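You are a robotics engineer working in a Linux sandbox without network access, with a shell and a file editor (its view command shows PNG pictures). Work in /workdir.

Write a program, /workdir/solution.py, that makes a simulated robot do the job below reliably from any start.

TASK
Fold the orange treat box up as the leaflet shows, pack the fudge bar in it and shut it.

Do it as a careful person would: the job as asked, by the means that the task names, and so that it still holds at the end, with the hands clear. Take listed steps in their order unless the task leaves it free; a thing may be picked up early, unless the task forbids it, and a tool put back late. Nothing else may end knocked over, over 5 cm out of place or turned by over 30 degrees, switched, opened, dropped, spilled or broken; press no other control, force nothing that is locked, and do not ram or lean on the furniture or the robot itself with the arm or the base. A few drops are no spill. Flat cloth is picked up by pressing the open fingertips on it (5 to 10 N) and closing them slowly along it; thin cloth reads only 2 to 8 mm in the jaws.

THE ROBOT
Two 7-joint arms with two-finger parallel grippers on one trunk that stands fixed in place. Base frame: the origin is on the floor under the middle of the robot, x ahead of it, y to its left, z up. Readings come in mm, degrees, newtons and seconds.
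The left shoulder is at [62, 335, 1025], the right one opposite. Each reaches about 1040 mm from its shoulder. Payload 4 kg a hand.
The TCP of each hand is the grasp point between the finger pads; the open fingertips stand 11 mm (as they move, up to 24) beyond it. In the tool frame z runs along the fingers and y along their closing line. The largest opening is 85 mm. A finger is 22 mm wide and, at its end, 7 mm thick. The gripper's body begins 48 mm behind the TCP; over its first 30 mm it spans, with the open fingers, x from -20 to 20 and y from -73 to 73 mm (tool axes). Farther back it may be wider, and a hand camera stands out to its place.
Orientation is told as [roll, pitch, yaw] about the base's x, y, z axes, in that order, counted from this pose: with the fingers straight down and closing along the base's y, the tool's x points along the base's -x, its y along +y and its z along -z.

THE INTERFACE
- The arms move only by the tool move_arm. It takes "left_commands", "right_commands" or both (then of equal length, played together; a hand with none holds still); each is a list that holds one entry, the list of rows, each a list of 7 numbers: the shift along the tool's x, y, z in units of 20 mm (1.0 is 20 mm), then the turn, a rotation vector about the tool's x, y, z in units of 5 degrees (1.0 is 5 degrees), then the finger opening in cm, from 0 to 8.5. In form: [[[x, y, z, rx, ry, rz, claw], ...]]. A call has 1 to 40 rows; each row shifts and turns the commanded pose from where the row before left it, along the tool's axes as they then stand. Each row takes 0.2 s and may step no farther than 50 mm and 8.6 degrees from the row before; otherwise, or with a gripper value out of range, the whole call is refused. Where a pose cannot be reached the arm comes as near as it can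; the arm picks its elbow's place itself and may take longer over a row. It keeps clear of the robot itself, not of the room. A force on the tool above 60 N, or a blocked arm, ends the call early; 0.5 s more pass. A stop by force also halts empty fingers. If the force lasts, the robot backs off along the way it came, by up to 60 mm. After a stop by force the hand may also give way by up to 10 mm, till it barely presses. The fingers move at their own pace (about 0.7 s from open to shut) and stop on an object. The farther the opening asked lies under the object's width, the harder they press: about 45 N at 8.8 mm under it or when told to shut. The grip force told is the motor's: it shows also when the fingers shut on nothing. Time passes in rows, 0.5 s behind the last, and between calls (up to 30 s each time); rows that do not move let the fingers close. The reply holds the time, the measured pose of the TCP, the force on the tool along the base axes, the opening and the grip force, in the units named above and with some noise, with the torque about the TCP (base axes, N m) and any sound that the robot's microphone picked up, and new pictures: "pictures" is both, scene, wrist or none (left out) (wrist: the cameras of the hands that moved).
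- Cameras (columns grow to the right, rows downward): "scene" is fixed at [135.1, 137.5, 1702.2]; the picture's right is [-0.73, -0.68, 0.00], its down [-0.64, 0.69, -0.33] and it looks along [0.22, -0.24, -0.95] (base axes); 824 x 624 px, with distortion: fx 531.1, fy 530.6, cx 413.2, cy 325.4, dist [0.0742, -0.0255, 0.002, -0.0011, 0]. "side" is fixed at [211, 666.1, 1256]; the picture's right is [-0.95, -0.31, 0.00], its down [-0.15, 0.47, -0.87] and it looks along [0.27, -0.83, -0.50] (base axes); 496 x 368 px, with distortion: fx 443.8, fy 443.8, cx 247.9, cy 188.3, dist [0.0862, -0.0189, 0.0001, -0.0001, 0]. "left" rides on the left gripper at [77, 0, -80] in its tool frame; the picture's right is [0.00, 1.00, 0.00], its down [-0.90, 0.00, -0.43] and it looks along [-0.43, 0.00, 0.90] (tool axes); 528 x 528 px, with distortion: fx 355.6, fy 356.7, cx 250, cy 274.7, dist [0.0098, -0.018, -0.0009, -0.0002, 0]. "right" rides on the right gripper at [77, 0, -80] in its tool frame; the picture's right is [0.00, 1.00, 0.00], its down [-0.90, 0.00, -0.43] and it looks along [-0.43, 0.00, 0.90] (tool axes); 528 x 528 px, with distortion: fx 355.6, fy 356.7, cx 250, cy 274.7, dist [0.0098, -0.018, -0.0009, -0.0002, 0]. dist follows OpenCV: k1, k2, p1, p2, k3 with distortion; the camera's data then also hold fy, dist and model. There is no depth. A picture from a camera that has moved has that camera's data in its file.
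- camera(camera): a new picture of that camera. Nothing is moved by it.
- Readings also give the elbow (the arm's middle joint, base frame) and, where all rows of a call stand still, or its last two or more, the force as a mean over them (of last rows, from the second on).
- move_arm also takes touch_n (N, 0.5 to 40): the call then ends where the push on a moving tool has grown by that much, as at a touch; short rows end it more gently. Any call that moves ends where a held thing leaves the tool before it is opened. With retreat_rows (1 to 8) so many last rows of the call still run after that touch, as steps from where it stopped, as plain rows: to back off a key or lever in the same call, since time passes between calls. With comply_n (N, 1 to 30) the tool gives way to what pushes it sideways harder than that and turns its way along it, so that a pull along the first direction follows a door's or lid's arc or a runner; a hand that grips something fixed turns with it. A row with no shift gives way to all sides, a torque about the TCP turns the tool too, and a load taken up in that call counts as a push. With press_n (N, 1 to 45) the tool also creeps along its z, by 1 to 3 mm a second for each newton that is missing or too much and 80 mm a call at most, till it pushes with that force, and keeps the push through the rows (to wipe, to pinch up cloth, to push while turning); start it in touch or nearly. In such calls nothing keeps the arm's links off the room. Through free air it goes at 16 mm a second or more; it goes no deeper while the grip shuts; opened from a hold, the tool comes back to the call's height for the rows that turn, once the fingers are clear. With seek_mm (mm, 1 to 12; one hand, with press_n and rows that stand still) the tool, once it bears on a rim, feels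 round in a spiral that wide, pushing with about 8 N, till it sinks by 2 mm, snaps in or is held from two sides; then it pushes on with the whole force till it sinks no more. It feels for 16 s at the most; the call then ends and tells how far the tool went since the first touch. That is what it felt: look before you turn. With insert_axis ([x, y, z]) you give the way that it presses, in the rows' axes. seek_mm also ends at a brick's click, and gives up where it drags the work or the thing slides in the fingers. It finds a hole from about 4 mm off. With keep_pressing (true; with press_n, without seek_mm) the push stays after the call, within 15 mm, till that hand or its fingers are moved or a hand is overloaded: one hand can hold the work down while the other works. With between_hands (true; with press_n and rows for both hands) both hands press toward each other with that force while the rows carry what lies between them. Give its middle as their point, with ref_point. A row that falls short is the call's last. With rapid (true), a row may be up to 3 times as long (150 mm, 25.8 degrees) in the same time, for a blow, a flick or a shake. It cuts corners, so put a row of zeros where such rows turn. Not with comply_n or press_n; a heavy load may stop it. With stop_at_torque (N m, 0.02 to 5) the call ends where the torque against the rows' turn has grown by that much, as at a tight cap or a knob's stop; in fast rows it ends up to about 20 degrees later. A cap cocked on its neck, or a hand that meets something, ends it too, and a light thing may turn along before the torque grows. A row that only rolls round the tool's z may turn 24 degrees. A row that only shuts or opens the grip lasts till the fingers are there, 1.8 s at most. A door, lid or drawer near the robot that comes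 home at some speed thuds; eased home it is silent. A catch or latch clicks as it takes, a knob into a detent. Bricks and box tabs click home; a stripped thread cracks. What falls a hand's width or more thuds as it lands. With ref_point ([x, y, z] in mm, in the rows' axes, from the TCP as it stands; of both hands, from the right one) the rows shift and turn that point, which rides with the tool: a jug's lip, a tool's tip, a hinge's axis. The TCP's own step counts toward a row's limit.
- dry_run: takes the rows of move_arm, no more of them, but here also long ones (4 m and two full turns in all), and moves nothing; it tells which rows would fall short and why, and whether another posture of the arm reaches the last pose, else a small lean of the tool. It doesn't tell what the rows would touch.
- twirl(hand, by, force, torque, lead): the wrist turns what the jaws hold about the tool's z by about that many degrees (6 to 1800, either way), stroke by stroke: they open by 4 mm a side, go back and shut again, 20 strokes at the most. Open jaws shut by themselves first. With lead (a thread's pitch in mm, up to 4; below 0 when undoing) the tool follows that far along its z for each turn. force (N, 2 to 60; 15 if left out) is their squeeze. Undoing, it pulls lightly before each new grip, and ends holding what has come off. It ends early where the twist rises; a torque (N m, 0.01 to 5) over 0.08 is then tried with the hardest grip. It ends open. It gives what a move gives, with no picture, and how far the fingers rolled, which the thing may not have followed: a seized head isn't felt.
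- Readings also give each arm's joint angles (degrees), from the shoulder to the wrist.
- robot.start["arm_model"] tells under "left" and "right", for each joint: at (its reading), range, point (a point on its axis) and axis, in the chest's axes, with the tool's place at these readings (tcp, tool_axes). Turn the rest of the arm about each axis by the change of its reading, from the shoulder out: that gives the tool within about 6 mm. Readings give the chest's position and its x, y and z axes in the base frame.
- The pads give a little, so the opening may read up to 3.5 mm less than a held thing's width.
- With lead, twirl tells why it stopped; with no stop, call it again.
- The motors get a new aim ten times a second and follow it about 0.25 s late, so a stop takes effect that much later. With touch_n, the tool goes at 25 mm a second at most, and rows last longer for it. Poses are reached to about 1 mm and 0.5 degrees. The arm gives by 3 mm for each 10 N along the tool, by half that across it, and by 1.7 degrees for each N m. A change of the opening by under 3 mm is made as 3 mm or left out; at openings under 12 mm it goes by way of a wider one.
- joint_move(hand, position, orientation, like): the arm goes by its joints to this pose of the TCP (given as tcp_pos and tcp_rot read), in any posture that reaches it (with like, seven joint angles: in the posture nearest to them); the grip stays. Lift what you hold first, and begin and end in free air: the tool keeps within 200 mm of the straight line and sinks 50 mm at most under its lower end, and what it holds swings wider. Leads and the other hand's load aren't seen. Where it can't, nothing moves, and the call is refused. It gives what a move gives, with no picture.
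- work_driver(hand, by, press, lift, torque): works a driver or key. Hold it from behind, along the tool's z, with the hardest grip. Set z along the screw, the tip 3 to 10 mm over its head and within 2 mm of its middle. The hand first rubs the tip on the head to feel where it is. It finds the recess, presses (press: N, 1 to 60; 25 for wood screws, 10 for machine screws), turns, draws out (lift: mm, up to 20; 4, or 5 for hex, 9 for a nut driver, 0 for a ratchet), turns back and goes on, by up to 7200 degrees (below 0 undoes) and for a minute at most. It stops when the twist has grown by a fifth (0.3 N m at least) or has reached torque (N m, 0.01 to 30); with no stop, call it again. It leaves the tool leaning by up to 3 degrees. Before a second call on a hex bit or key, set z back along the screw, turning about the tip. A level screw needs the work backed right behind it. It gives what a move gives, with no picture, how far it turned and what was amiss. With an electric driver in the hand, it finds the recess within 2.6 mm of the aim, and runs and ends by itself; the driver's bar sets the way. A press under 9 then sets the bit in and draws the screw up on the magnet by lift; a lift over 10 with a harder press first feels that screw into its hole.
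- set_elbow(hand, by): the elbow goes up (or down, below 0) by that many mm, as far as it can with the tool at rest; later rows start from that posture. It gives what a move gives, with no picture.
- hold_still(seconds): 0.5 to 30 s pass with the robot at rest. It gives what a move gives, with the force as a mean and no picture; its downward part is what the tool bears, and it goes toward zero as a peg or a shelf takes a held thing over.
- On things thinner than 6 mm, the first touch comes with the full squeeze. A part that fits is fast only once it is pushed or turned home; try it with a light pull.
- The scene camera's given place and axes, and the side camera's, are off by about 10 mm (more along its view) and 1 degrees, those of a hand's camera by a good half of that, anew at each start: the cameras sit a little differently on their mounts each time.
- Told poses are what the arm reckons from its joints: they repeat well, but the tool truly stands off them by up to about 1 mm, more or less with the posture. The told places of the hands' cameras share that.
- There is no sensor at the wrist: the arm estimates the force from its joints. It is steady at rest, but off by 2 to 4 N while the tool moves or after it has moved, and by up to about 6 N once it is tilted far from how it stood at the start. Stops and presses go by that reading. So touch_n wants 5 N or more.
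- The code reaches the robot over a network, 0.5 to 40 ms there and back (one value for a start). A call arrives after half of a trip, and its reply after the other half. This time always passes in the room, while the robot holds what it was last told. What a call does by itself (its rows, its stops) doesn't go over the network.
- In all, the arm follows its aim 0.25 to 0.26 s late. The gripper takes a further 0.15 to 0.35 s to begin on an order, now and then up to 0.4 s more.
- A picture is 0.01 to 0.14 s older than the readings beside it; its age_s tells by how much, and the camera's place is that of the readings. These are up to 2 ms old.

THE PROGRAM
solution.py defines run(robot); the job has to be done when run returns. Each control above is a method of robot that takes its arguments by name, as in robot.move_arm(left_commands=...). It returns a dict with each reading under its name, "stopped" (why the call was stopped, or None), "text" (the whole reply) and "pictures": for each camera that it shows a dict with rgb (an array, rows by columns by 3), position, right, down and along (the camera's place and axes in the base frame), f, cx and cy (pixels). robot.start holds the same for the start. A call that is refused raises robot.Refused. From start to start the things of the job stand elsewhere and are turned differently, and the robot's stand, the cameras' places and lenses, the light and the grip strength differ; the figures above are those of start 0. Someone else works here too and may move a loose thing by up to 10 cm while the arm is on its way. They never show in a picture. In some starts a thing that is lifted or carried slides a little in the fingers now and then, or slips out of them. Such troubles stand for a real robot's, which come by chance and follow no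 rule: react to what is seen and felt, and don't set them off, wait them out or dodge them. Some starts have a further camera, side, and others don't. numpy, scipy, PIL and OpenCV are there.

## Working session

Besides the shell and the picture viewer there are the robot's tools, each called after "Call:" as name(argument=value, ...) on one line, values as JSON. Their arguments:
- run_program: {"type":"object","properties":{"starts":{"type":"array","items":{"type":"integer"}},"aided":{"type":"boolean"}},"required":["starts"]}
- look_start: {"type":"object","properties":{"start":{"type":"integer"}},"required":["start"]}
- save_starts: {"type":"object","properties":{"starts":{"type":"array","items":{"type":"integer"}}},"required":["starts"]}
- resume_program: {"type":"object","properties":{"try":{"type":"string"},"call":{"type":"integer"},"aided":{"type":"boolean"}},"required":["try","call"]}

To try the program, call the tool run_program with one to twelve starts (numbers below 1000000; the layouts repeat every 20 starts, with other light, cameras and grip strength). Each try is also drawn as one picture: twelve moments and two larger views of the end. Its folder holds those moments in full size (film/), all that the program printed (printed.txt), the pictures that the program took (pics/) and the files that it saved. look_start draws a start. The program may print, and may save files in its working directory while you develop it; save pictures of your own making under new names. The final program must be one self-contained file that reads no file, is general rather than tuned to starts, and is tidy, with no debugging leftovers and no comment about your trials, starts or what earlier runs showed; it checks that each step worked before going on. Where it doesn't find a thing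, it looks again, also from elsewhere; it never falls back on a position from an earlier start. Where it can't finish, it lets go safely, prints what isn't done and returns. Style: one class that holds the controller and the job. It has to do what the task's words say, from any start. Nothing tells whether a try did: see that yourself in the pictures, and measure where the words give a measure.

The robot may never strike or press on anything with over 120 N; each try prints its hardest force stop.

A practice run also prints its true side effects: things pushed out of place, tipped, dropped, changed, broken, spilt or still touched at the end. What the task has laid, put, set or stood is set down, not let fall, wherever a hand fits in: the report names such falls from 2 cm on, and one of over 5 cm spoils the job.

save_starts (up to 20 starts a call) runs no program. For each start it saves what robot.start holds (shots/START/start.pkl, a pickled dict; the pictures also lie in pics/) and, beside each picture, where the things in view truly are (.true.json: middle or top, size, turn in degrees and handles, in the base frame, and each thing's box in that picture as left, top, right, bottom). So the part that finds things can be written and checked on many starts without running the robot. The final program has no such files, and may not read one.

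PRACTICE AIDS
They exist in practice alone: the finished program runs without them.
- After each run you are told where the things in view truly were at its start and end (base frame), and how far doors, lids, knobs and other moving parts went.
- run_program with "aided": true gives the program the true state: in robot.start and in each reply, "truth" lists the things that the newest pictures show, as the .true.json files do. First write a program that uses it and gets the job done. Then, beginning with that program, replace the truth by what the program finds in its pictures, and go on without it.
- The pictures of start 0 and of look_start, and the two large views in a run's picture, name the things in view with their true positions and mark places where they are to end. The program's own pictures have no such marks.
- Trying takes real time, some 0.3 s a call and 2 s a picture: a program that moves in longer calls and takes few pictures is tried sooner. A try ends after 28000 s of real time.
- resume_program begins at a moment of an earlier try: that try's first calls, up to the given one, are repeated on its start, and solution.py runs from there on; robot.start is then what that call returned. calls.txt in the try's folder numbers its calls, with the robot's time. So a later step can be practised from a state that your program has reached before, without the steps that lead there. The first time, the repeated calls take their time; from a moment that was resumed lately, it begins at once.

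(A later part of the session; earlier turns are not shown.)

View /tmp/a.png

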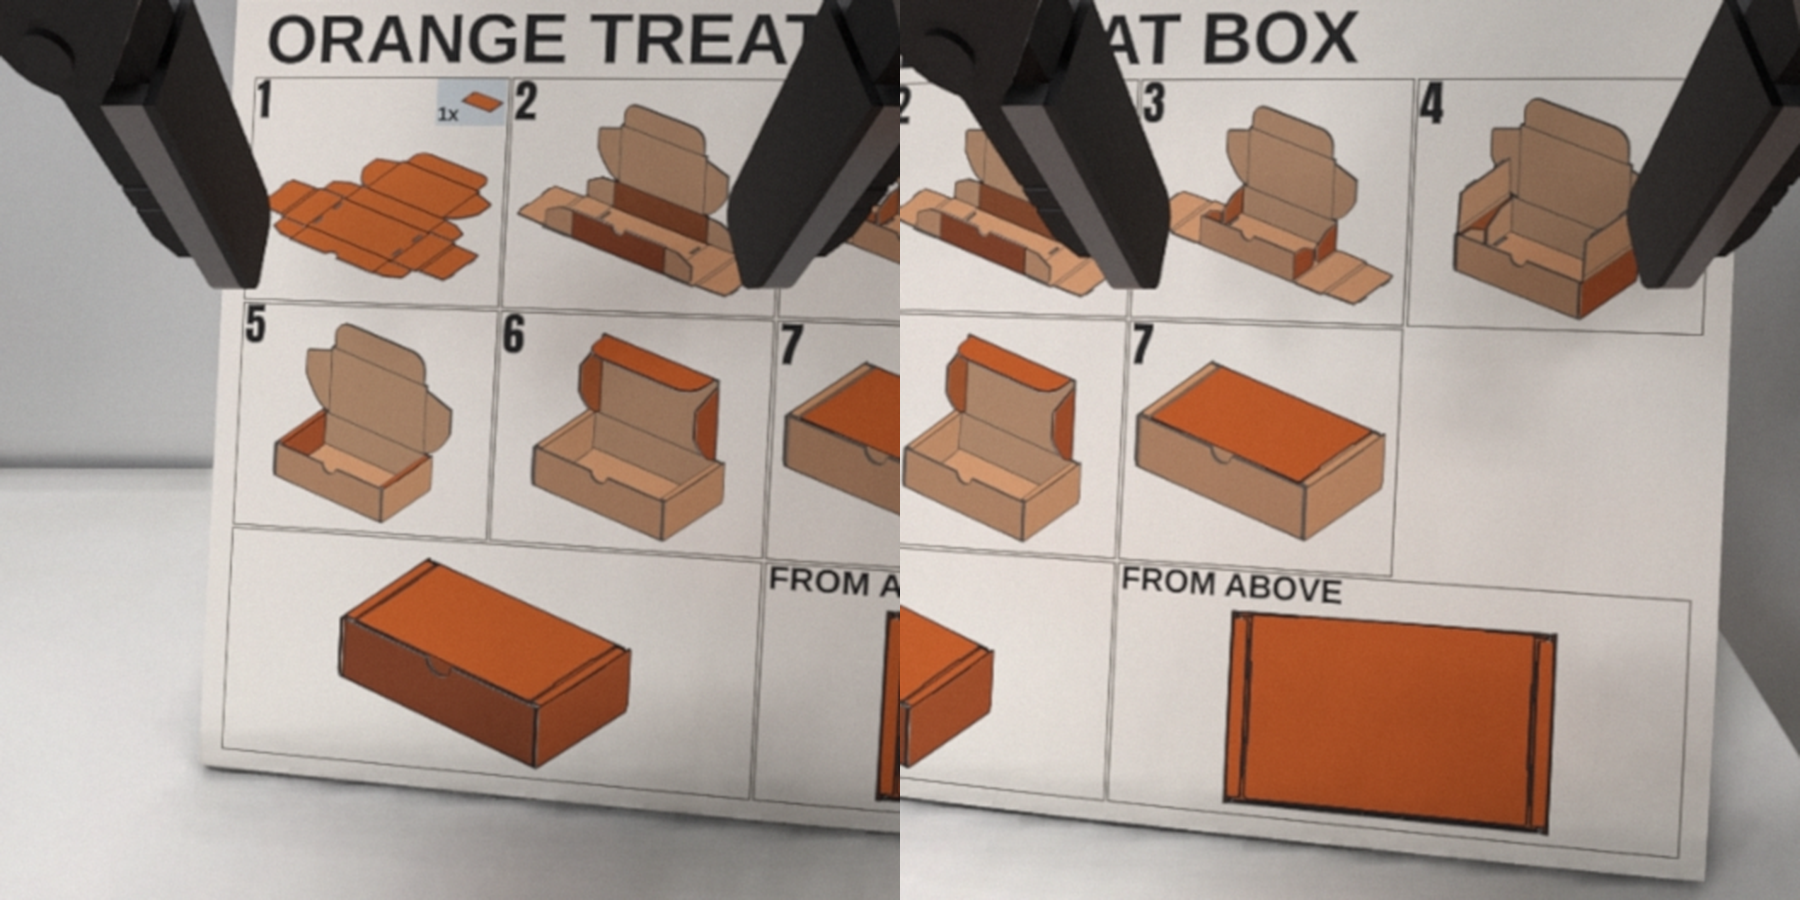

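View /tmp/b.png

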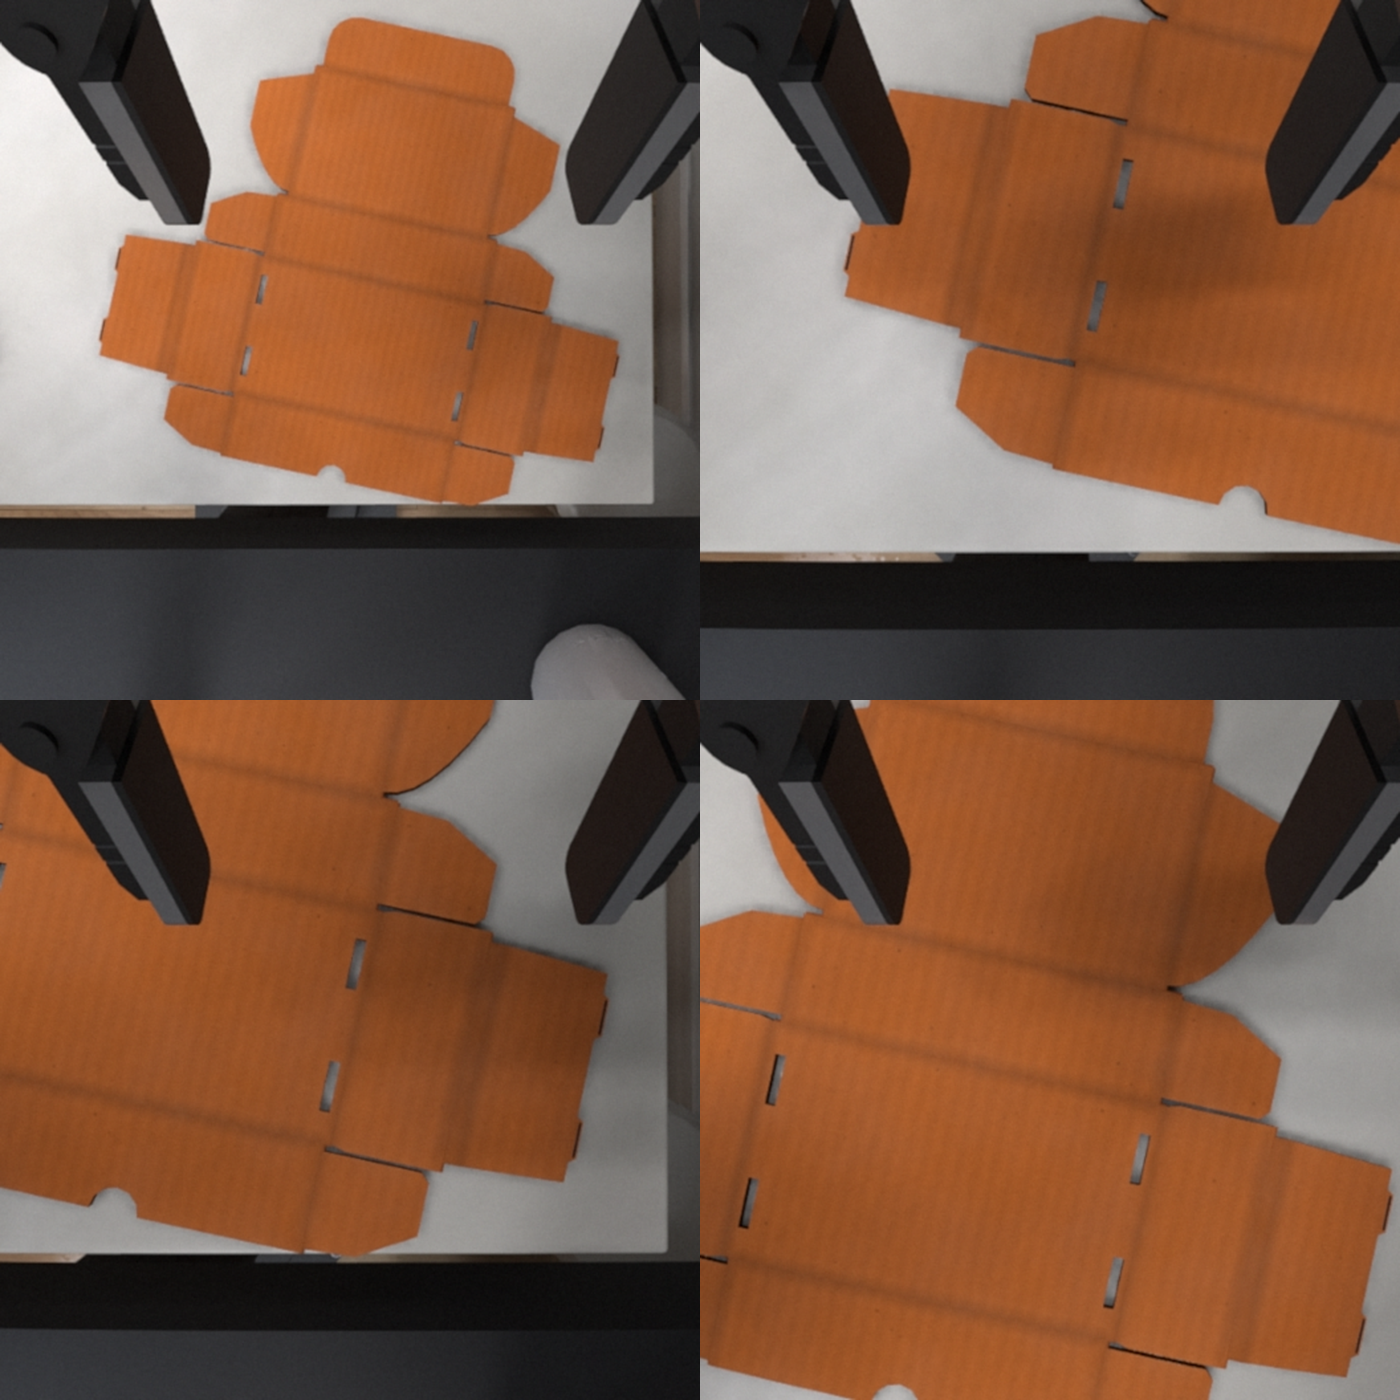

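```bash
cd /workdir; python3 - <<'E'
import json,glob,pickle,numpy as np,collections
acc=collections.defaultdict(list)
for s in range(20):
    T={}
    for f in glob.glob(f'shots/{s}/pics/*.true.json'):
        for t in json.load(open(f))['things']: T[t['name']]=t
    b=T['orange treat box'];c=np.array(b['centre']);a=np.radians(b['yaw'])
    R=np.array([[np.cos(a),-np.sin(a),0],[np.sin(a),np.cos(a),0],[0,0,1]])
    for n,t in T.items():
        if 'moves' in t:
            acc[n].append(np.r_[R.T@(t['pivot']-c),R.T@(t['centre']-c),R.T@(t.get('handles',[c])[0]-c),R.T@t['axis'],t['now']])
np.set_printoptions(precision=1,suppress=True,linewidth=200)
for n in sorted(acc): print(n[17:].ljust(18),len(acc[n]),np.mean(acc[n],0), np.std(acc[n],0)[[0,1,-1]])
E
cat > dev/vis.py <<'E'
import json,numpy as np,cv2
from PIL import Image
def load(base):
    c=json.load(open(base+'.json')); c['rgb']=np.array(Image.open(base+'.png').convert('RGB')); return c
def proj(c,P):
    P=np.asarray(P,float); d=P-np.array(c['position'])
    z=d@np.array(c['along']); x=d@np.array(c['right'])/z; y=d@np.array(c['down'])/z
    k1,k2,p1,p2,k3=c['dist']; r=x*x+y*y; g=1+k1*r+k2*r*r+k3*r**3
    return np.stack([c['f']*(x*g+2*p1*x*y+p2*(r+2*x*x))+c['cx'],c['fy']*(y*g+p1*(r+2*y*y)+2*p2*x*y)+c['cy']],-1)
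def rect(c,cen,yaw,xr,yr,z,s):
    a=np.radians(yaw); X,Y=np.meshgrid(np.arange(xr[0],xr[1],1/s),np.arange(yr[1],yr[0],-1/s))
    P=np.stack([cen[0]+X*np.cos(a)-Y*np.sin(a),cen[1]+X*np.sin(a)+Y*np.cos(a),X*0+z],-1)
    uv=proj(c,P).astype(np.float32)
    return cv2.remap(c['rgb'],uv[...,0],uv[...,1],cv2.INTER_CUBIC)
E
python3 - <<'E'
import sys; sys.path.insert(0,'/workdir/dev')
from vis import *
c=load('/workdir/runs/002_start0/pics/006_left')
im=rect(c,[315,-154],-102.3,(-10,210),(-115,265),743,4)
c=load('/workdir/runs/002_start0/pics/010_left')
im2=rect(c,[315,-154],-102.3,(-10,210),(-115,265),743,4)
for I in(im,im2):
  for x in range(0,210,20):
    cv2.line(I,((x+10)*4,0),((x+10)*4,2000),(0,0,255),1); cv2.putText(I,str(x),((x+10)*4+2,14),0,.5,(0,0,255))
  for y in range(-100,265,20):
    cv2.line(I,(0,(265-y)*4),(2000,(265-y)*4),(0,0,255),1); cv2.putText(I,str(y),(2,(265-y)*4-2),0,.5,(0,0,255))
Image.fromarray(np.hstack([im,im2])).save('/tmp/a.png')
E
```

```text
back wall          19 [ 0.2 52.6  0.   0.1 77.3  0.   0.   0.   0.   1.   0.   0.   0. ] [0.5 0.4 0. ]
front wall         13 [  0.2 -52.5   0.    0.2 -76.7   0.    0.    0.    0.   -1.   -0.    0.    0. ] [0.4 0.4 0. ]
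left back ear      19 [ -84.8   77.9    0.  -107.4   75.9    0.  -125.2   71.9    0.    -0.     1.     0.     0. ] [0.6 0.5 0. ]
left front ear     13 [ -84.8  -77.7    0.  -107.4  -75.4    0.  -125.3  -71.5    0.    -0.     1.     0.     0. ] [0.4 0.8 0. ]
left inner wall    15 [-144.1    0.2    0.  -168.1    0.1    0.  -184.3    0.2    0.    -0.     1.     0.     0. ] [0.4 0.9 0. ]
left lid wing      16 [ -76.8  150.8    0.   -94.4  153.7    0.  -108.8  164.9    0.    -0.     1.     0.     0. ] [1.  0.6 0. ]
left outer wall    15 [ -88.1    0.1    0.  -113.     0.2    0.     0.     0.     0.    -0.     1.     0.     0. ] [0.3 0.6 0. ]
left wall top      14 [-137.3    0.2    0.  -140.7    0.2    0.     0.     0.     0.    -0.     1.     0.     0. ] [0.3 0.9 0. ]
lid                20 [  0.2 101.6   0.    0.2 152.5   0.    0.    0.    0.    1.    0.    0.    0. ] [0.7 0.3 0. ]
right back ear     17 [ 85.2  77.8   0.  107.7  75.7   0.  125.6  71.7   0.   -0.   -1.    0.    0. ] [0.5 0.5 0. ]
right front ear    14 [ 85.1 -77.7   0.  107.7 -75.6   0.  125.6 -71.7   0.    0.   -1.    0.    0. ] [0.5 0.5 0. ]
right inner wall   13 [144.4  -0.3   0.  168.5  -0.1   0.  184.5  -0.3   0.   -0.   -1.    0.    0. ] [0.3 0.7 0. ]
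right lid wing     16 [ 77.3 150.8   0.   94.9 153.8   0.  109.3 165.    0.    0.   -1.    0.    0. ] [0.9 0.5 0. ]
right outer wall   18 [ 88.4   0.    0.  113.   -0.    0.    0.    0.    0.    0.   -1.    0.    0. ] [0.3 0.5 0. ]
right wall top     16 [137.4  -0.1   0.  141.   -0.1   0.    0.    0.    0.   -0.   -1.    0.    0. ] [0.4 0.8 0. ]
tuck flap          19 [  0.2 203.2   0.    0.5 224.3   0.    0.3 237.3   0.    1.    0.    0.    0. ] [1.2 0.3 0. ]
```

View /tmp/a.png

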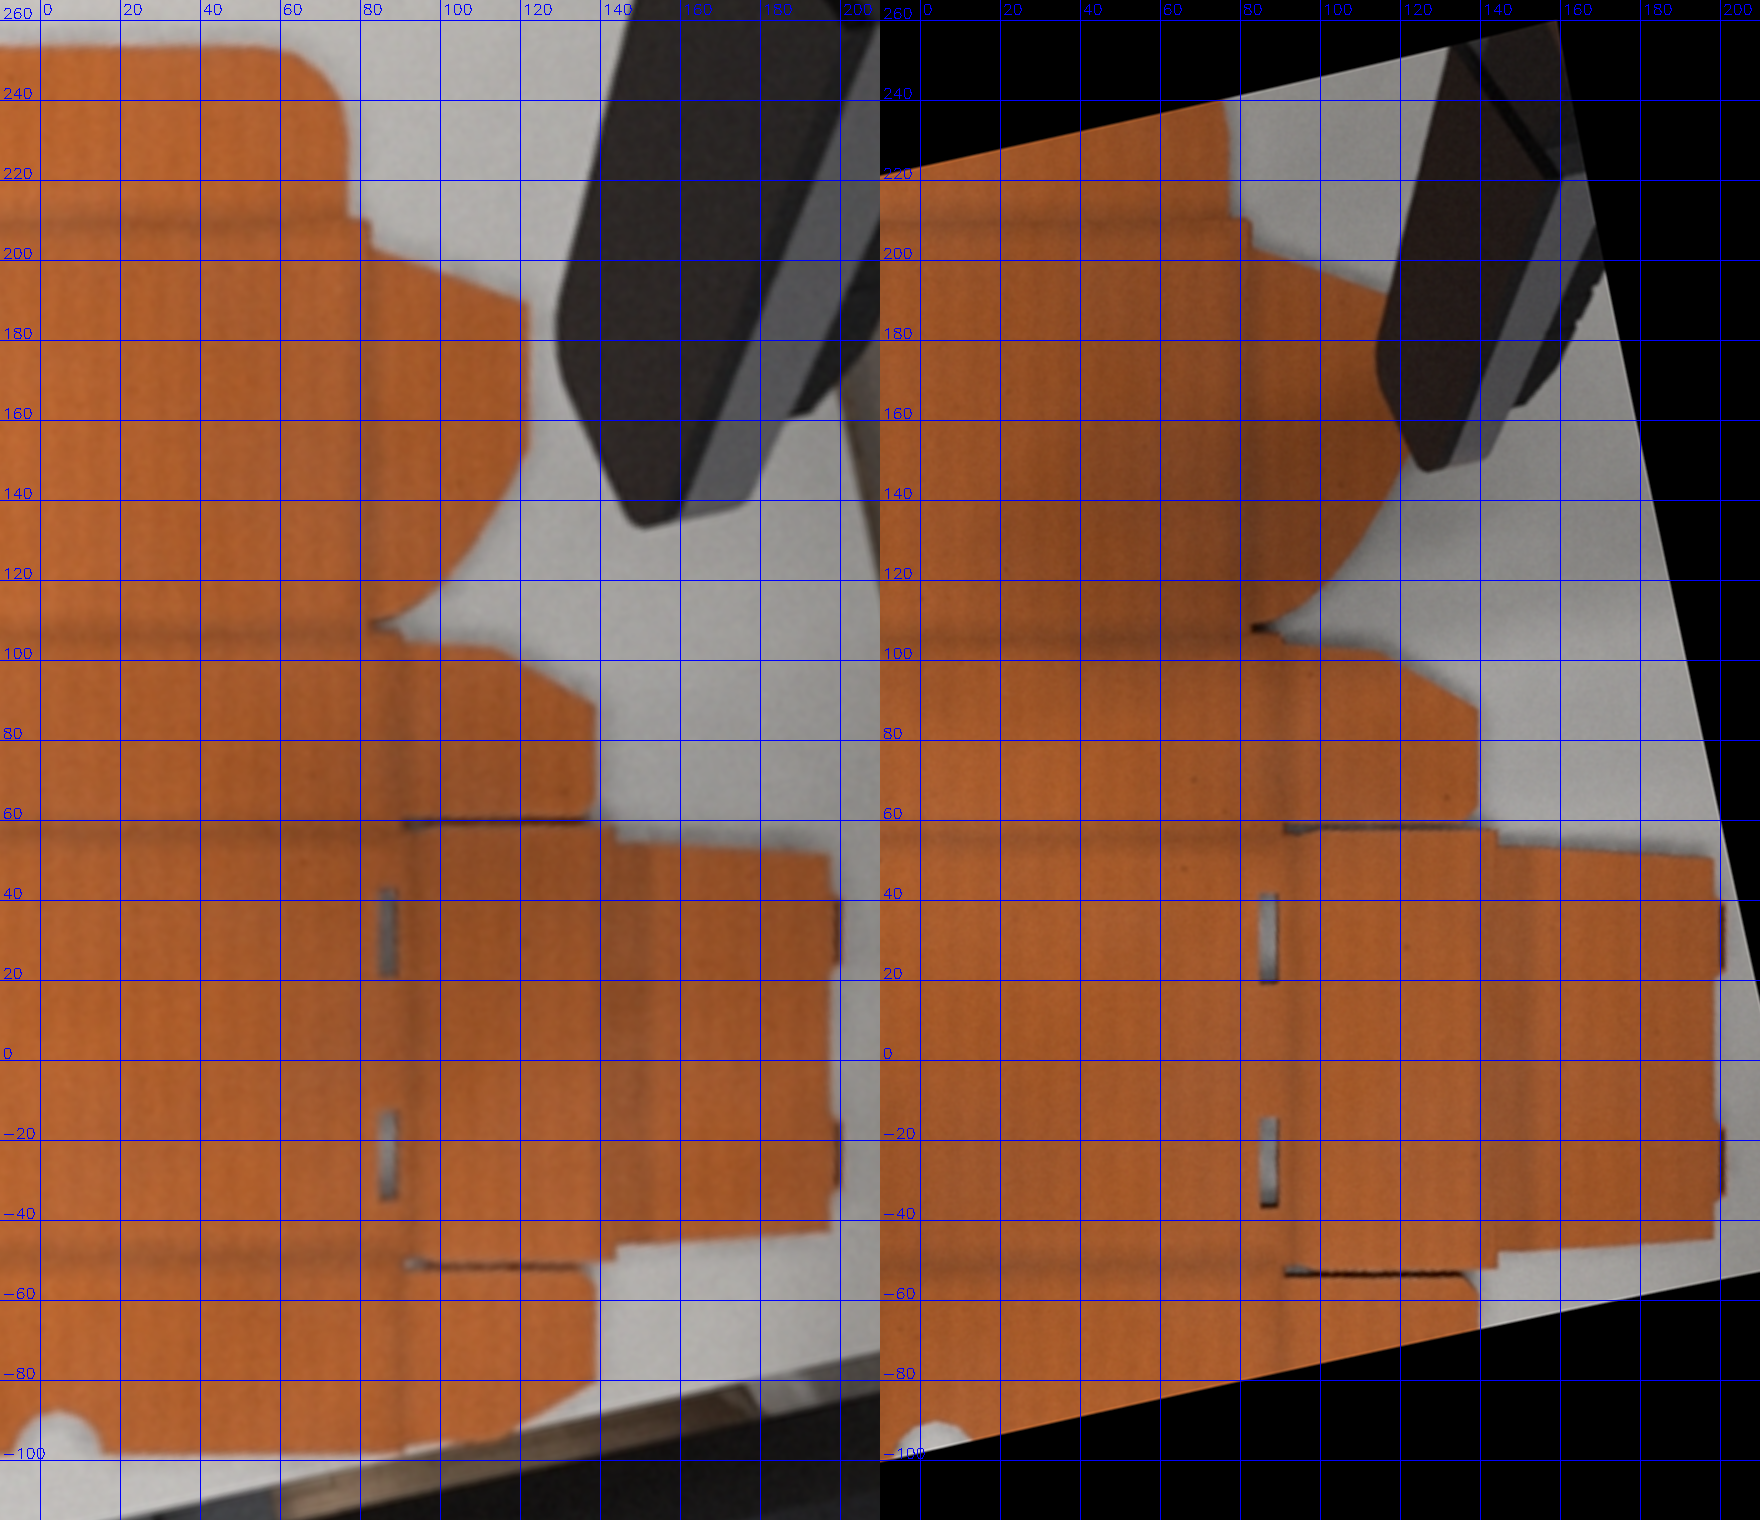

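```bash
cd /workdir; cat > dev/lib1.py <<'E'
import numpy as np, json, pickle
from scipy.spatial.transform import Rotation as Rot
np.set_printoptions(precision=1,suppress=True,linewidth=200)
R0=np.diag([-1.,1,-1])
def rpy2R(r): return Rot.from_euler('xyz',r,degrees=True).as_matrix()@R0
def R2rpy(R): return Rot.from_matrix(R@R0).as_euler('xyz',degrees=True)
def rx(a): return Rot.from_euler('x',a,degrees=True).as_matrix()
def ry(a): return Rot.from_euler('y',a,degrees=True).as_matrix()
def rz(a): return Rot.from_euler('z',a,degrees=True).as_matrix()
def tip(w): return 11+np.sqrt(57.5**2-(w/2-5.5)**2)-44
def V(*a): return np.array(a,float)
SH={'front wall':'F','back wall':'B','left front ear':'lfe','left back ear':'lbe','right front ear':'rfe','right back ear':'rbe','left outer wall':'LO','left wall top':'LT','left inner wall':'LI','right outer wall':'RO','right wall top':'RT','right inner wall':'RI','lid':'lid','left lid wing':'lw','right lid wing':'rw','tuck flap':'tuck'}
H=('left','right')
class B:
    def __init__(s,robot):
        s.r=robot; s.last=robot.start; s.n=0
        s.cmd={h:s.pose(h) for h in H}
        s.w={h:min(85,s.last[h+'_width']) for h in H}
        s.T={}; s.upd()
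    def upd(s):
        s.seen={t['name']:t for t in s.last.get('truth') or []}; s.T.update(s.seen)
        b=s.T.get('orange treat box')
        if b: s.c=V(*b['centre'][:2],740); s.yaw=b['yaw']; s.Rb=rz(s.yaw)
    def st(s):
        b=s.seen.get('orange treat box')
        return (f"box {b['centre']} {b['yaw']} t{b['tilt']} " if b else '')+' '.join(f"{v}={s.seen['orange treat box '+k]['now']:.0f}" for k,v in SH.items() if 'orange treat box '+k in s.seen and abs(s.seen['orange treat box '+k]['now'])>0.5)
    def pose(s,h): return np.array(s.last[h+'_tcp_pos'],float),rpy2R(s.last[h+'_tcp_rot'])
    def move(s,paths,v=40,av=8,tag='',**k):
        "paths: hand -> list of (tcp p,R,w)"
        n=max(len(p) for p in paths.values()); rows={h:[] for h in paths}
        cur={h:s.cmd[h] for h in paths}
        for i in range(n):
            seg={};m=1
            for h,P in paths.items():
                p,R,w=P[min(i,len(P)-1)]; p0,Ra=cur[h]
                rv=Rot.from_matrix(Ra.T@R).as_rotvec(); seg[h]=(p-p0,rv,w,Ra); cur[h]=(p,R)
                m=max(m,int(np.ceil(np.linalg.norm(p-p0)/v)),int(np.ceil(np.degrees(np.linalg.norm(rv))/av)))
            for h,(d,rv,w,Rc) in seg.items():
                for j in range(m):
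                    rows[h].append([float(x) for x in [*(Rc.T@d/m/20),*(np.degrees(rv)/m/5),w/10]]); Rc=Rc@Rot.from_rotvec(rv/m).as_matrix()
        N=len(next(iter(rows.values())))
        for i in range(0,N,40):
            kk=dict(k)
            if i+40<N: kk.pop('pictures',None)
            s.last=s.r.move_arm(**{h+'_commands':[rows[h][i:i+40]] for h in rows},**kk); s.n+=1
            if s.last['stopped']: break
        s.upd(); out=f'{s.n} {tag} '
        for h in H:
            q,Q=s.pose(h)
            if h in paths:
                p,R=s.cmd[h]=cur[h]; s.w[h]=paths[h][-1][2]
                out+=f"{h[0].upper()} e{s.Rb.T@(q-p)} r{np.degrees(Rot.from_matrix(Q@R.T).magnitude()):.1f} F{s.Rb.T@s.last[h+'_wrist_force']} w{s.last[h+'_width']} "
                if s.last['stopped'] or 'press_n' in k or np.linalg.norm(q-p)>15: s.cmd[h]=(q,Q)
            else: out+=f"({h[0]} F{s.Rb.T@s.last[h+'_wrist_force']}) "
        extra=[l for l in s.last['text'].split('\n') if not any(l.startswith(x) for x in('time','left_','right_','chest','left joints allow','right joints allow'))]
        print(out,s.last['stopped'] or '','|',s.st(),*extra)
        return s.last
    def P(s,p,R,w,off=(0,0,0)):
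        "fingertip-centre (plus tool offset) at box-frame point p, box-frame orientation R"
        R=s.Rb@R
        return (s.c+s.Rb@V(*p)-R@(V(0,0,tip(w))+V(*off)),R,w)
    def W(s,p,rpy=(0,0,0),w=85): return (V(*p),rpy2R(rpy),w)
    def L(s,*P,**k): return s.move({'left':list(P)},**k)
    def R(s,*P,**k): return s.move({'right':list(P)},**k)
    def look(s,c='scene'):
        r=s.r.camera(camera=c); s.last={**s.last,**r}; s.n+=1; s.upd(); print(s.n,'look',s.st())
# box-frame hand orientation: D = as at rpy 0 when the lid points away from the robot (camera at box -y, closing along box x)
D=rz(90)@R0
E
cat dev/lib1.py > solution.py; cat >> solution.py <<'E'
def run(robot):
    b=B(robot)
    Rr=ry(30)@D; Rl=ry(0)@D
    b.move({'left':[b.P((-40,-115,100),Rl,0)],'right':[b.P((60,20,100),Rr,0)]},tag='pre')
    b.R(b.P((60,20,12),Rr,0),tag='above')
    b.R(b.P((60,20,-2),Rr,0),v=4,tag='hold')
    b.L(b.P((-40,-117,10),Rl,0))
    for z in (3,1,0,-1):
        b.L(b.P((-40,-117,z),Rl,0),b.P((-40,-117,z),Rl,0),b.P((-40,-117,z),Rl,0),tag=f'z{z}')
    o=(-11,0,0)
    for y in (-103,-101,-100):
        b.L(b.P((-40,y,0.5),Rl,0,o),v=3,tag=f'y{y}')
    b.look()
    for a in (5,10,20,30):
        t=np.radians(a)
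        b.L(b.P((-40,-52.5-47.5*np.cos(t),0.5+47.5*np.sin(t)),Rl,0,o),v=3,tag=f'a{a}',pictures='both')
    for y in (-80,-65,-54):
        b.L(b.P((-40,y,24),Rl,0,o),v=5,tag=f'y{y}',pictures='scene')
    b.L(b.P((-40,-110,24),Rl,0,o),v=10,tag='rel',pictures='scene')
    b.L(b.P((-40,-110,24),Rl,0,o),v=10,tag='rel',pictures='scene')
    for y in (-40,-20,0):
        b.L(b.P((-40,y,24),Rl,0,o),v=5,tag=f'y{y}',pictures='scene')
        b.L(b.P((-40,-110,24),Rl,0,o),v=10,tag='rel',pictures='scene')
    robot.hold_still(seconds=30); b.look()
E
```

```text
(no output)
```

Call:
run_program(starts=[13], aided=true)

```text
start 13: the program ran to its end; ended at 74 s after 29 calls; force stops 0; side effects: treat box is still touched; picture: runs/003_start13/film.png
truly, at the start (base frame, mm): orange treat box middle [379.0, -68.0, 741.0], turned -106.0 degrees; fudge bar middle [404.0, 180.0, 751.0], turned 131.0 degrees; orange treat box inside top [383.0, -69.0, 743.0], turned -106.0 degrees; orange treat box right lid wing middle [502.0, -201.0, 741.0], turned to 0.0 degrees (shut 90.0, open 0.0); orange treat box lid middle [526.0, -110.0, 741.0], turned to -0.0 degrees (shut 90.0, open 0.0); orange treat box right back ear middle [423.0, -192.0, 741.0], turned to 0.0 degrees (shut 90.0, open 0.0); orange treat box tuck flap middle [595.0, -129.0, 741.0], turned to -0.0 degrees (shut 90.0, open 0.0); orange treat box back wall middle [454.0, -89.0, 741.0], turned to -0.0 degrees (shut 90.0, open 0.0); orange treat box right outer wall middle [349.0, -177.0, 741.0], turned to -0.0 degrees (shut 90.0, open 0.0); orange treat box left lid wing middle [553.0, -19.0, 741.0], turned to 0.0 degrees (shut 90.0, open 0.0); orange treat box right wall top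 middle [341.0, -203.0, 741.0], turned to 0.0 degrees (shut 90.0, open 0.0); orange treat box right inner wall middle [334.0, -230.0, 741.0], turned to 0.0 degrees (shut 90.0, open 0.0); orange treat box left back ear middle [482.0, 15.0, 741.0], turned to 0.0 degrees (shut 90.0, open 0.0); box leaflet middle [805.0, -103.0, 873.0], turned -94.0 degrees; orange treat box left inner wall middle [425.0, 94.0, 741.0], turned to 0.0 degrees (shut 90.0, open 0.0); orange treat box right front ear middle [277.0, -151.0, 741.0], turned to -0.0 degrees (shut 90.0, open 0.0)
truly, at the end (base frame, mm): orange treat box middle [380.0, -68.0, 741.0], turned -106.0 degrees; fudge bar middle [404.0, 180.0, 751.0], turned 131.0 degrees; orange treat box inside top [384.0, -69.0, 743.0], turned -106.0 degrees; orange treat box right outer wall middle [349.0, -176.0, 741.0], turned to 0.0 degrees (shut 90.0, open 0.0); orange treat box right back ear middle [423.0, -192.0, 742.0], turned to 0.0 degrees (shut 90.0, open 0.0); orange treat box right wall top middle [341.0, -203.0, 742.0], turned to -0.0 degrees (shut 90.0, open 0.0); orange treat box front wall middle [307.0, -46.0, 742.0], turned to 1.3 degrees (shut 90.0, open 0.0); orange treat box left front ear middle [338.0, 57.0, 742.0], turned to -0.0 degrees (shut 90.0, open 0.0); orange treat box back wall middle [455.0, -89.0, 741.0], turned to 0.0 degrees (shut 90.0, open 0.0); orange treat box right inner wall middle [333.0, -229.0, 742.0], turned to -0.0 degrees (shut 90.0, open 0.0); orange treat box right front ear middle [278.0, -150.0, 742.0], turned to 0.0 degrees (shut 90.0, open 0.0); orange treat box right lid wing middle [502.0, -201.0, 741.0], turned to 0.0 degrees (shut 90.0, open 0.0); orange treat box left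 outer wall middle [412.0, 41.0, 742.0], turned to -0.0 degrees (shut 90.0, open 0.0); orange treat box lid middle [527.0, -110.0, 741.0], turned to -0.0 degrees (shut 90.0, open 0.0); orange treat box left wall top middle [420.0, 68.0, 742.0], turned to -0.0 degrees (shut 90.0, open 0.0); orange treat box left inner wall middle [427.0, 94.0, 742.0], turned to 0.0 degrees (shut 90.0, open 0.0)
truly, parts that move: orange treat box right lid wing turns from 90 (shut) to 0 (open) degrees: 0 at the start, 0 to 0 on the way, 0 at the end; orange treat box lid turns from 90 (shut) to 0 (open) degrees: -0 at the start, -0 to -0 on the way, -0 at the end; orange treat box right back ear turns from 90 (shut) to 0 (open) degrees: 0 at the start, 0 to 0 on the way, 0 at the end; orange treat box tuck flap turns from 90 (shut) to 0 (open) degrees: -0 at the start, -0 to -0 on the way, -0 at the end; orange treat box back wall turns from 90 (shut) to 0 (open) degrees: -0 at the start, -0 to -0 on the way, 0 at the end; orange treat box right outer wall turns from 90 (shut) to 0 (open) degrees: -0 at the start, -0 to -0 on the way, 0 at the end; orange treat box left lid wing turns from 90 (shut) to 0 (open) degrees: 0 at the start, 0 to 0 on the way, 0 at the end; orange treat box right wall top turns from 90 (shut) to 0 (open) degrees: 0 at the start, 0 to 0 on the way, -0 at the end
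 -106.0 t0 
7 z0 L e[ 0.2 -0.2 -0.2] r0.2 F[ 0.6 -0.3  0.1] w0.0 (r F[ 0.6 -1.4 16.2])   | box [380.0, -68.0, 741.0] -106.0 t0 
8 z-1 L e[0.3 0.  0.5] r0.1 F[0.7 0.2 1.4] w0.0 (r F[ 0.6 -1.4 16.1])   | box [380.0, -68.0, 741.0] -106.0 t0 
9 y-103 L e[-0.6 -0.2  0.2] r0.2 F[ 1.2  1.2 -2.4] w0.0 (r F[ 0.6 -1.3 16.2])   | box [380.0, -68.0, 741.0] -106.0 t0 
10 y-101 L e[-0.5 -0.8  0.2] r0.3 F[ 1.1 -2.3 -0.4] w0.0 (r F[ 0.6 -1.2 16.1])   | box [380.0, -68.0, 741.0] -106.0 t0 
11 y-100 L e[-0.7 -1.4  0.2] r0.4 F[ 0.4 -3.2  0.1] w0.0 (r F[ 0.4 -1.1 16.1])   | box [380.0, -68.0, 741.0] -106.0 t0 
12 look box [380.0, -68.0, 741.0] -106.0 t0 
13 a5 L e[-0.   0.7  0.1] r0.2 F[ 3.2  0.9 -0.6] w0.0 (r F[ 0.2 -1.1 16.1])   | box [380.0, -68.0, 741.0] -106.0 t0 F=1
14 a10 L e[0.6 0.  0.6] r0.2 F[ 4.6  1.4 -0.5] w0.0 (r F[ 0.3 -1.1 16.2])   | box [380.0, -68.0, 741.0] -106.0 t0 F=1
15 a20 L e[-0.8  0.3  0.4] r0.2 F[ 1.3 -0.1 -1.1] w0.0 (r F[ 0.3 -1.  16.1])   | box [380.0, -68.0, 741.0] -106.0 t0 F=1
16 a30 L e[-0.1 -0.2  0.2] r0.2 F[ 1.2  2.4 -2.4] w0.0 (r F[ 0.3 -1.  16. ])   | box [380.0, -68.0, 741.0] -106.0 t0 F=1
17 y-80 L e[ 0.  -0.  -0.2] r0.2 F[ 1.6 -0.8 -0.7] w0.0 (r F[ 0.3 -1.1 16.2])   | box [380.0, -68.0, 741.0] -106.0 t0 F=1
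18 y-65 L e[ 0.2 -0.2  0.5] r0.2 F[ 3.3  1.9 -1. ] w0.0 (r F[ 0.3 -1.  16.1])   | box [380.0, -68.0, 741.0] -106.0 t0 F=1
19 y-54 L e[-0.4 -0.1 -0. ] r0.2 F[ 1.4 -0.4  0. ] w0.0 (r F[ 0.2 -0.9 15.9])   | box [380.0, -68.0, 741.0] -106.0 t0 F=1
20 rel L e[-0.8  0.6  0.2] r0.1 F[ 1.4  1.6 -1.6] w0.0 (r F[ 0.4 -1.  16.4])   | box [380.0, -68.0, 741.0] -106.0 t0 F=1
21 rel L e[-0.8  0.4  0.1] r0.2 F[ 1.8  1.3 -1. ] w0.0 (r F[ 0.2 -1.  16.1])   | box [380.0, -68.0, 741.0] -106.0 t0 F=1
22 y-40 L e[-0.   0.1  0.7] r0.2 F[2.  0.9 0.4] w0.0 (r F[ 0.2 -1.  16. ])   | box [380.0, -68.0, 741.0] -106.0 t0 F=1
23 rel L e[-0.1  0.5  0.2] r0.1 F[ 1.8  1.3 -1.2] w0.0 (r F[ 0.2 -0.9 16. ])   | box [380.0, -68.0, 741.0] -106.0 t0 F=1
24 y-20 L e[-0.3  0.8 -0. ] r0.2 F[ 2.1  3.1 -0.5] w0.0 (r F[ 0.1 -1.  16.3])   | box [380.0, -68.0, 741.0] -106.0 t0 F=1
25 rel L e[0.1 0.2 0.3] r0.1 F[ 2.4  0.3 -0.1] w0.0 (r F[ 0.1 -0.8 15.9])   | box [380.0, -68.0, 741.0] -106.0 t0 F=1
26 y0 L e[-0.5  1.2  0.2] r0.2 F[ 2.6  0.  -1.5] w0.0 (r F[ 0.1 -1.  16.1])   | box [380.0, -68.0, 741.0] -106.0 t0 F=1
27 rel L e[-0.5  1.1 -0. ] r0.1 F[ 2.4  1.1 -1.7] w0.0 (r F[ 0.2 -0.9 16.1])   | box [380.0, -68.0, 741.0] -106.0 t0 F=1
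28 look box [380.0, -68.0, 741.0] -106.0 t0 F=1
```

```bash
cd /workdir; head -8 runs/003_start13/printed.txt; ls runs/003_start13/pics | grep png | tr '\n' ' '; cat > dev/mont.py <<'E'
import sys
from PIL import Image
# usage: mont.py out cols size file[:x0,y0,x1,y1] ...
out,cols,size=sys.argv[1],int(sys.argv[2]),int(sys.argv[3]); ims=[]
for a in sys.argv[4:]:
    f,_,c=a.partition(':'); im=Image.open(f).convert('RGB')
    if c: im=im.crop(tuple(map(int,c.split(','))))
    s=size/im.size[0]; ims.append(im.resize((size,int(im.size[1]*s)),Image.LANCZOS))
h=max(i.size[1] for i in ims); W=Image.new('RGB',(cols*size,h*((len(ims)+cols-1)//cols)))
for j,i in enumerate(ims): W.paste(i,((j%cols)*size,(j//cols)*h))
W.save(out)
E
cd runs/003_start13; python3 ../../dev/mont.py /tmp/a.png 2 600 $(ls pics/*_left.png | sed -n 2p) film/05*
```

```text
1 pre L e[ 0.6 -0.2  0.1] r0.2 F[ 1.7 -0.4 -1.4] w0.0 R e[ 0.4 -0.2  0.4] r0.2 F[-2.  -0.7  0. ] w0.0   | box [379.0, -68.0, 741.0] -106.0 t0 
2 above (l F[ 1.6 -0.2 -1.7]) R e[ 0.3  0.5 -0.2] r0.1 F[-3.5 -1.1  0.1] w0.0   | box [379.0, -68.0, 741.0] -106.0 t0 
3 hold (l F[ 1.6  0.1 -1.5]) R e[0.2 0.2 5.4] r0.3 F[ 0.6 -1.6 16. ] w0.0   | box [380.0, -68.0, 741.0] -106.0 t0 
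4  L e[-0.3 -0.5 -0.7] r0.3 F[ 2.3 -0.2  0.8] w0.0 (r F[ 0.4 -1.3 15.9])   | box [380.0, -68.0, 741.0] -106.0 t0 
5 z3 L e[-0.2 -0.  -0.1] r0.2 F[ 2.7 -0.1  0.1] w0.0 (r F[ 0.6 -1.4 16.2])   | box [380.0, -68.0, 741.0] -106.0 t0 
6 z1 L e[ 0.2 -0.  -0. ] r0.2 F[ 0.9 -0.2 -0.1] w0.0 (r F[ 0.6 -1.4 16.2])   | box [380.0, -68.0, 741.0] -106.0 t0 
7 z0 L e[ 0.2 -0.2 -0.2] r0.2 F[ 0.6 -0.3  0.1] w0.0 (r F[ 0.6 -1.4 16.2])   | box [380.0, -68.0, 741.0] -106.0 t0 
8 z-1 L e[0.3 0.  0.5] r0.1 F[0.7 0.2 1.4] w0.0 (r F[ 0.6 -1.4 16.1])   | box [380.0, -68.0, 741.0] -106.0 t0 
000_left.png 000_right.png 000_scene.png 000_side.png 014_scene.png 015_left.png 015_scene.png 016_left.png 016_scene.png 017_left.png 017_scene.png 018_left.png 018_scene.png 019_scene.png 020_scene.png 021_scene.png 022_scene.png 023_scene.png 024_scene.png 025_scene.png 026_scene.png 027_scene.png 028_scene.png 029_scene.png 032_scene.png 
```

View /tmp/a.png

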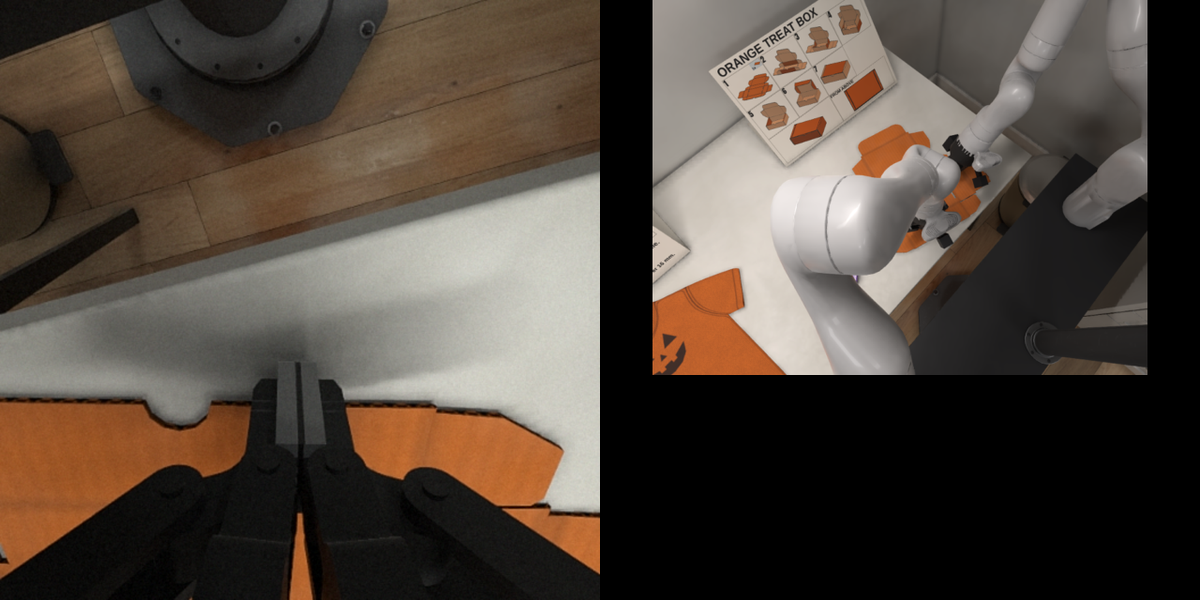

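```bash
cd /workdir; cat dev/lib1.py > solution.py; cat >> solution.py <<'E'
def run(robot):
    b=B(robot)
    Rr=ry(30)@D; Rl=ry(0)@D
    b.move({'left':[b.P((-40,-115,100),Rl,0)],'right':[b.P((60,20,100),Rr,0)]},tag='pre')
    b.R(b.P((60,20,12),Rr,0),tag='above')
    b.R(b.P((60,20,-3),Rr,0),v=4,tag='hold')
    def lift(name,R,w,o,z0,pen):
        print('==',name)
        b.L(b.P((-40,-125,40),R,w,o),b.P((-40,-125,40),R,w,o),b.P((-40,-125,40),R,w,o))
        b.L(b.P((-40,-110,10),R,w,o),b.P((-40,-108,z0),R,w,o),v=10)
        r=49-pen
        b.L(b.P((-40,-52.5-r,z0),R,w,o),v=3,tag='push')
        b.L(*[b.P((-40,-52.5-r*np.cos(t),z0+r*np.sin(t)),R,w,o) for t in np.radians([4,8,12,16,20])],v=5,tag='up',pictures='wrist')
        b.L(b.P((-40,-125,z0+17),R,w,o),tag='rel',pictures='wrist')
        # flatten again
        b.L(b.P((-40,-125,40),R,w,o),b.P((-40,-80,40),R,w,o),b.P((-40,-80,2),R,w,o),b.P((-40,-80,40),R,w,o),v=15,pictures='wrist',tag='flat')
    lift('narrow pen 5',D,0,(-11,0,0),-0.5,5)
    lift('narrow pen 8',D,0,(-11,0,0),-0.5,8)
    Rb=rz(-90)@D
    print(Rb)
    s=np.sign(Rb[1,1])
    lift('back pen 5',Rb,0,(0,7*s,0),-0.5,5)
    lift('back pen 8',Rb,0,(0,7*s,0),-0.5,8)
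    lift('back pen 5 tilt5',rx(5)@Rb,0,(0,7*s,0),0.7,5)
    lift('pad pen 5',rx(6)@Rb,50,(0,-25*s,0),0.2,5)
E
```

```text
(no output)
```

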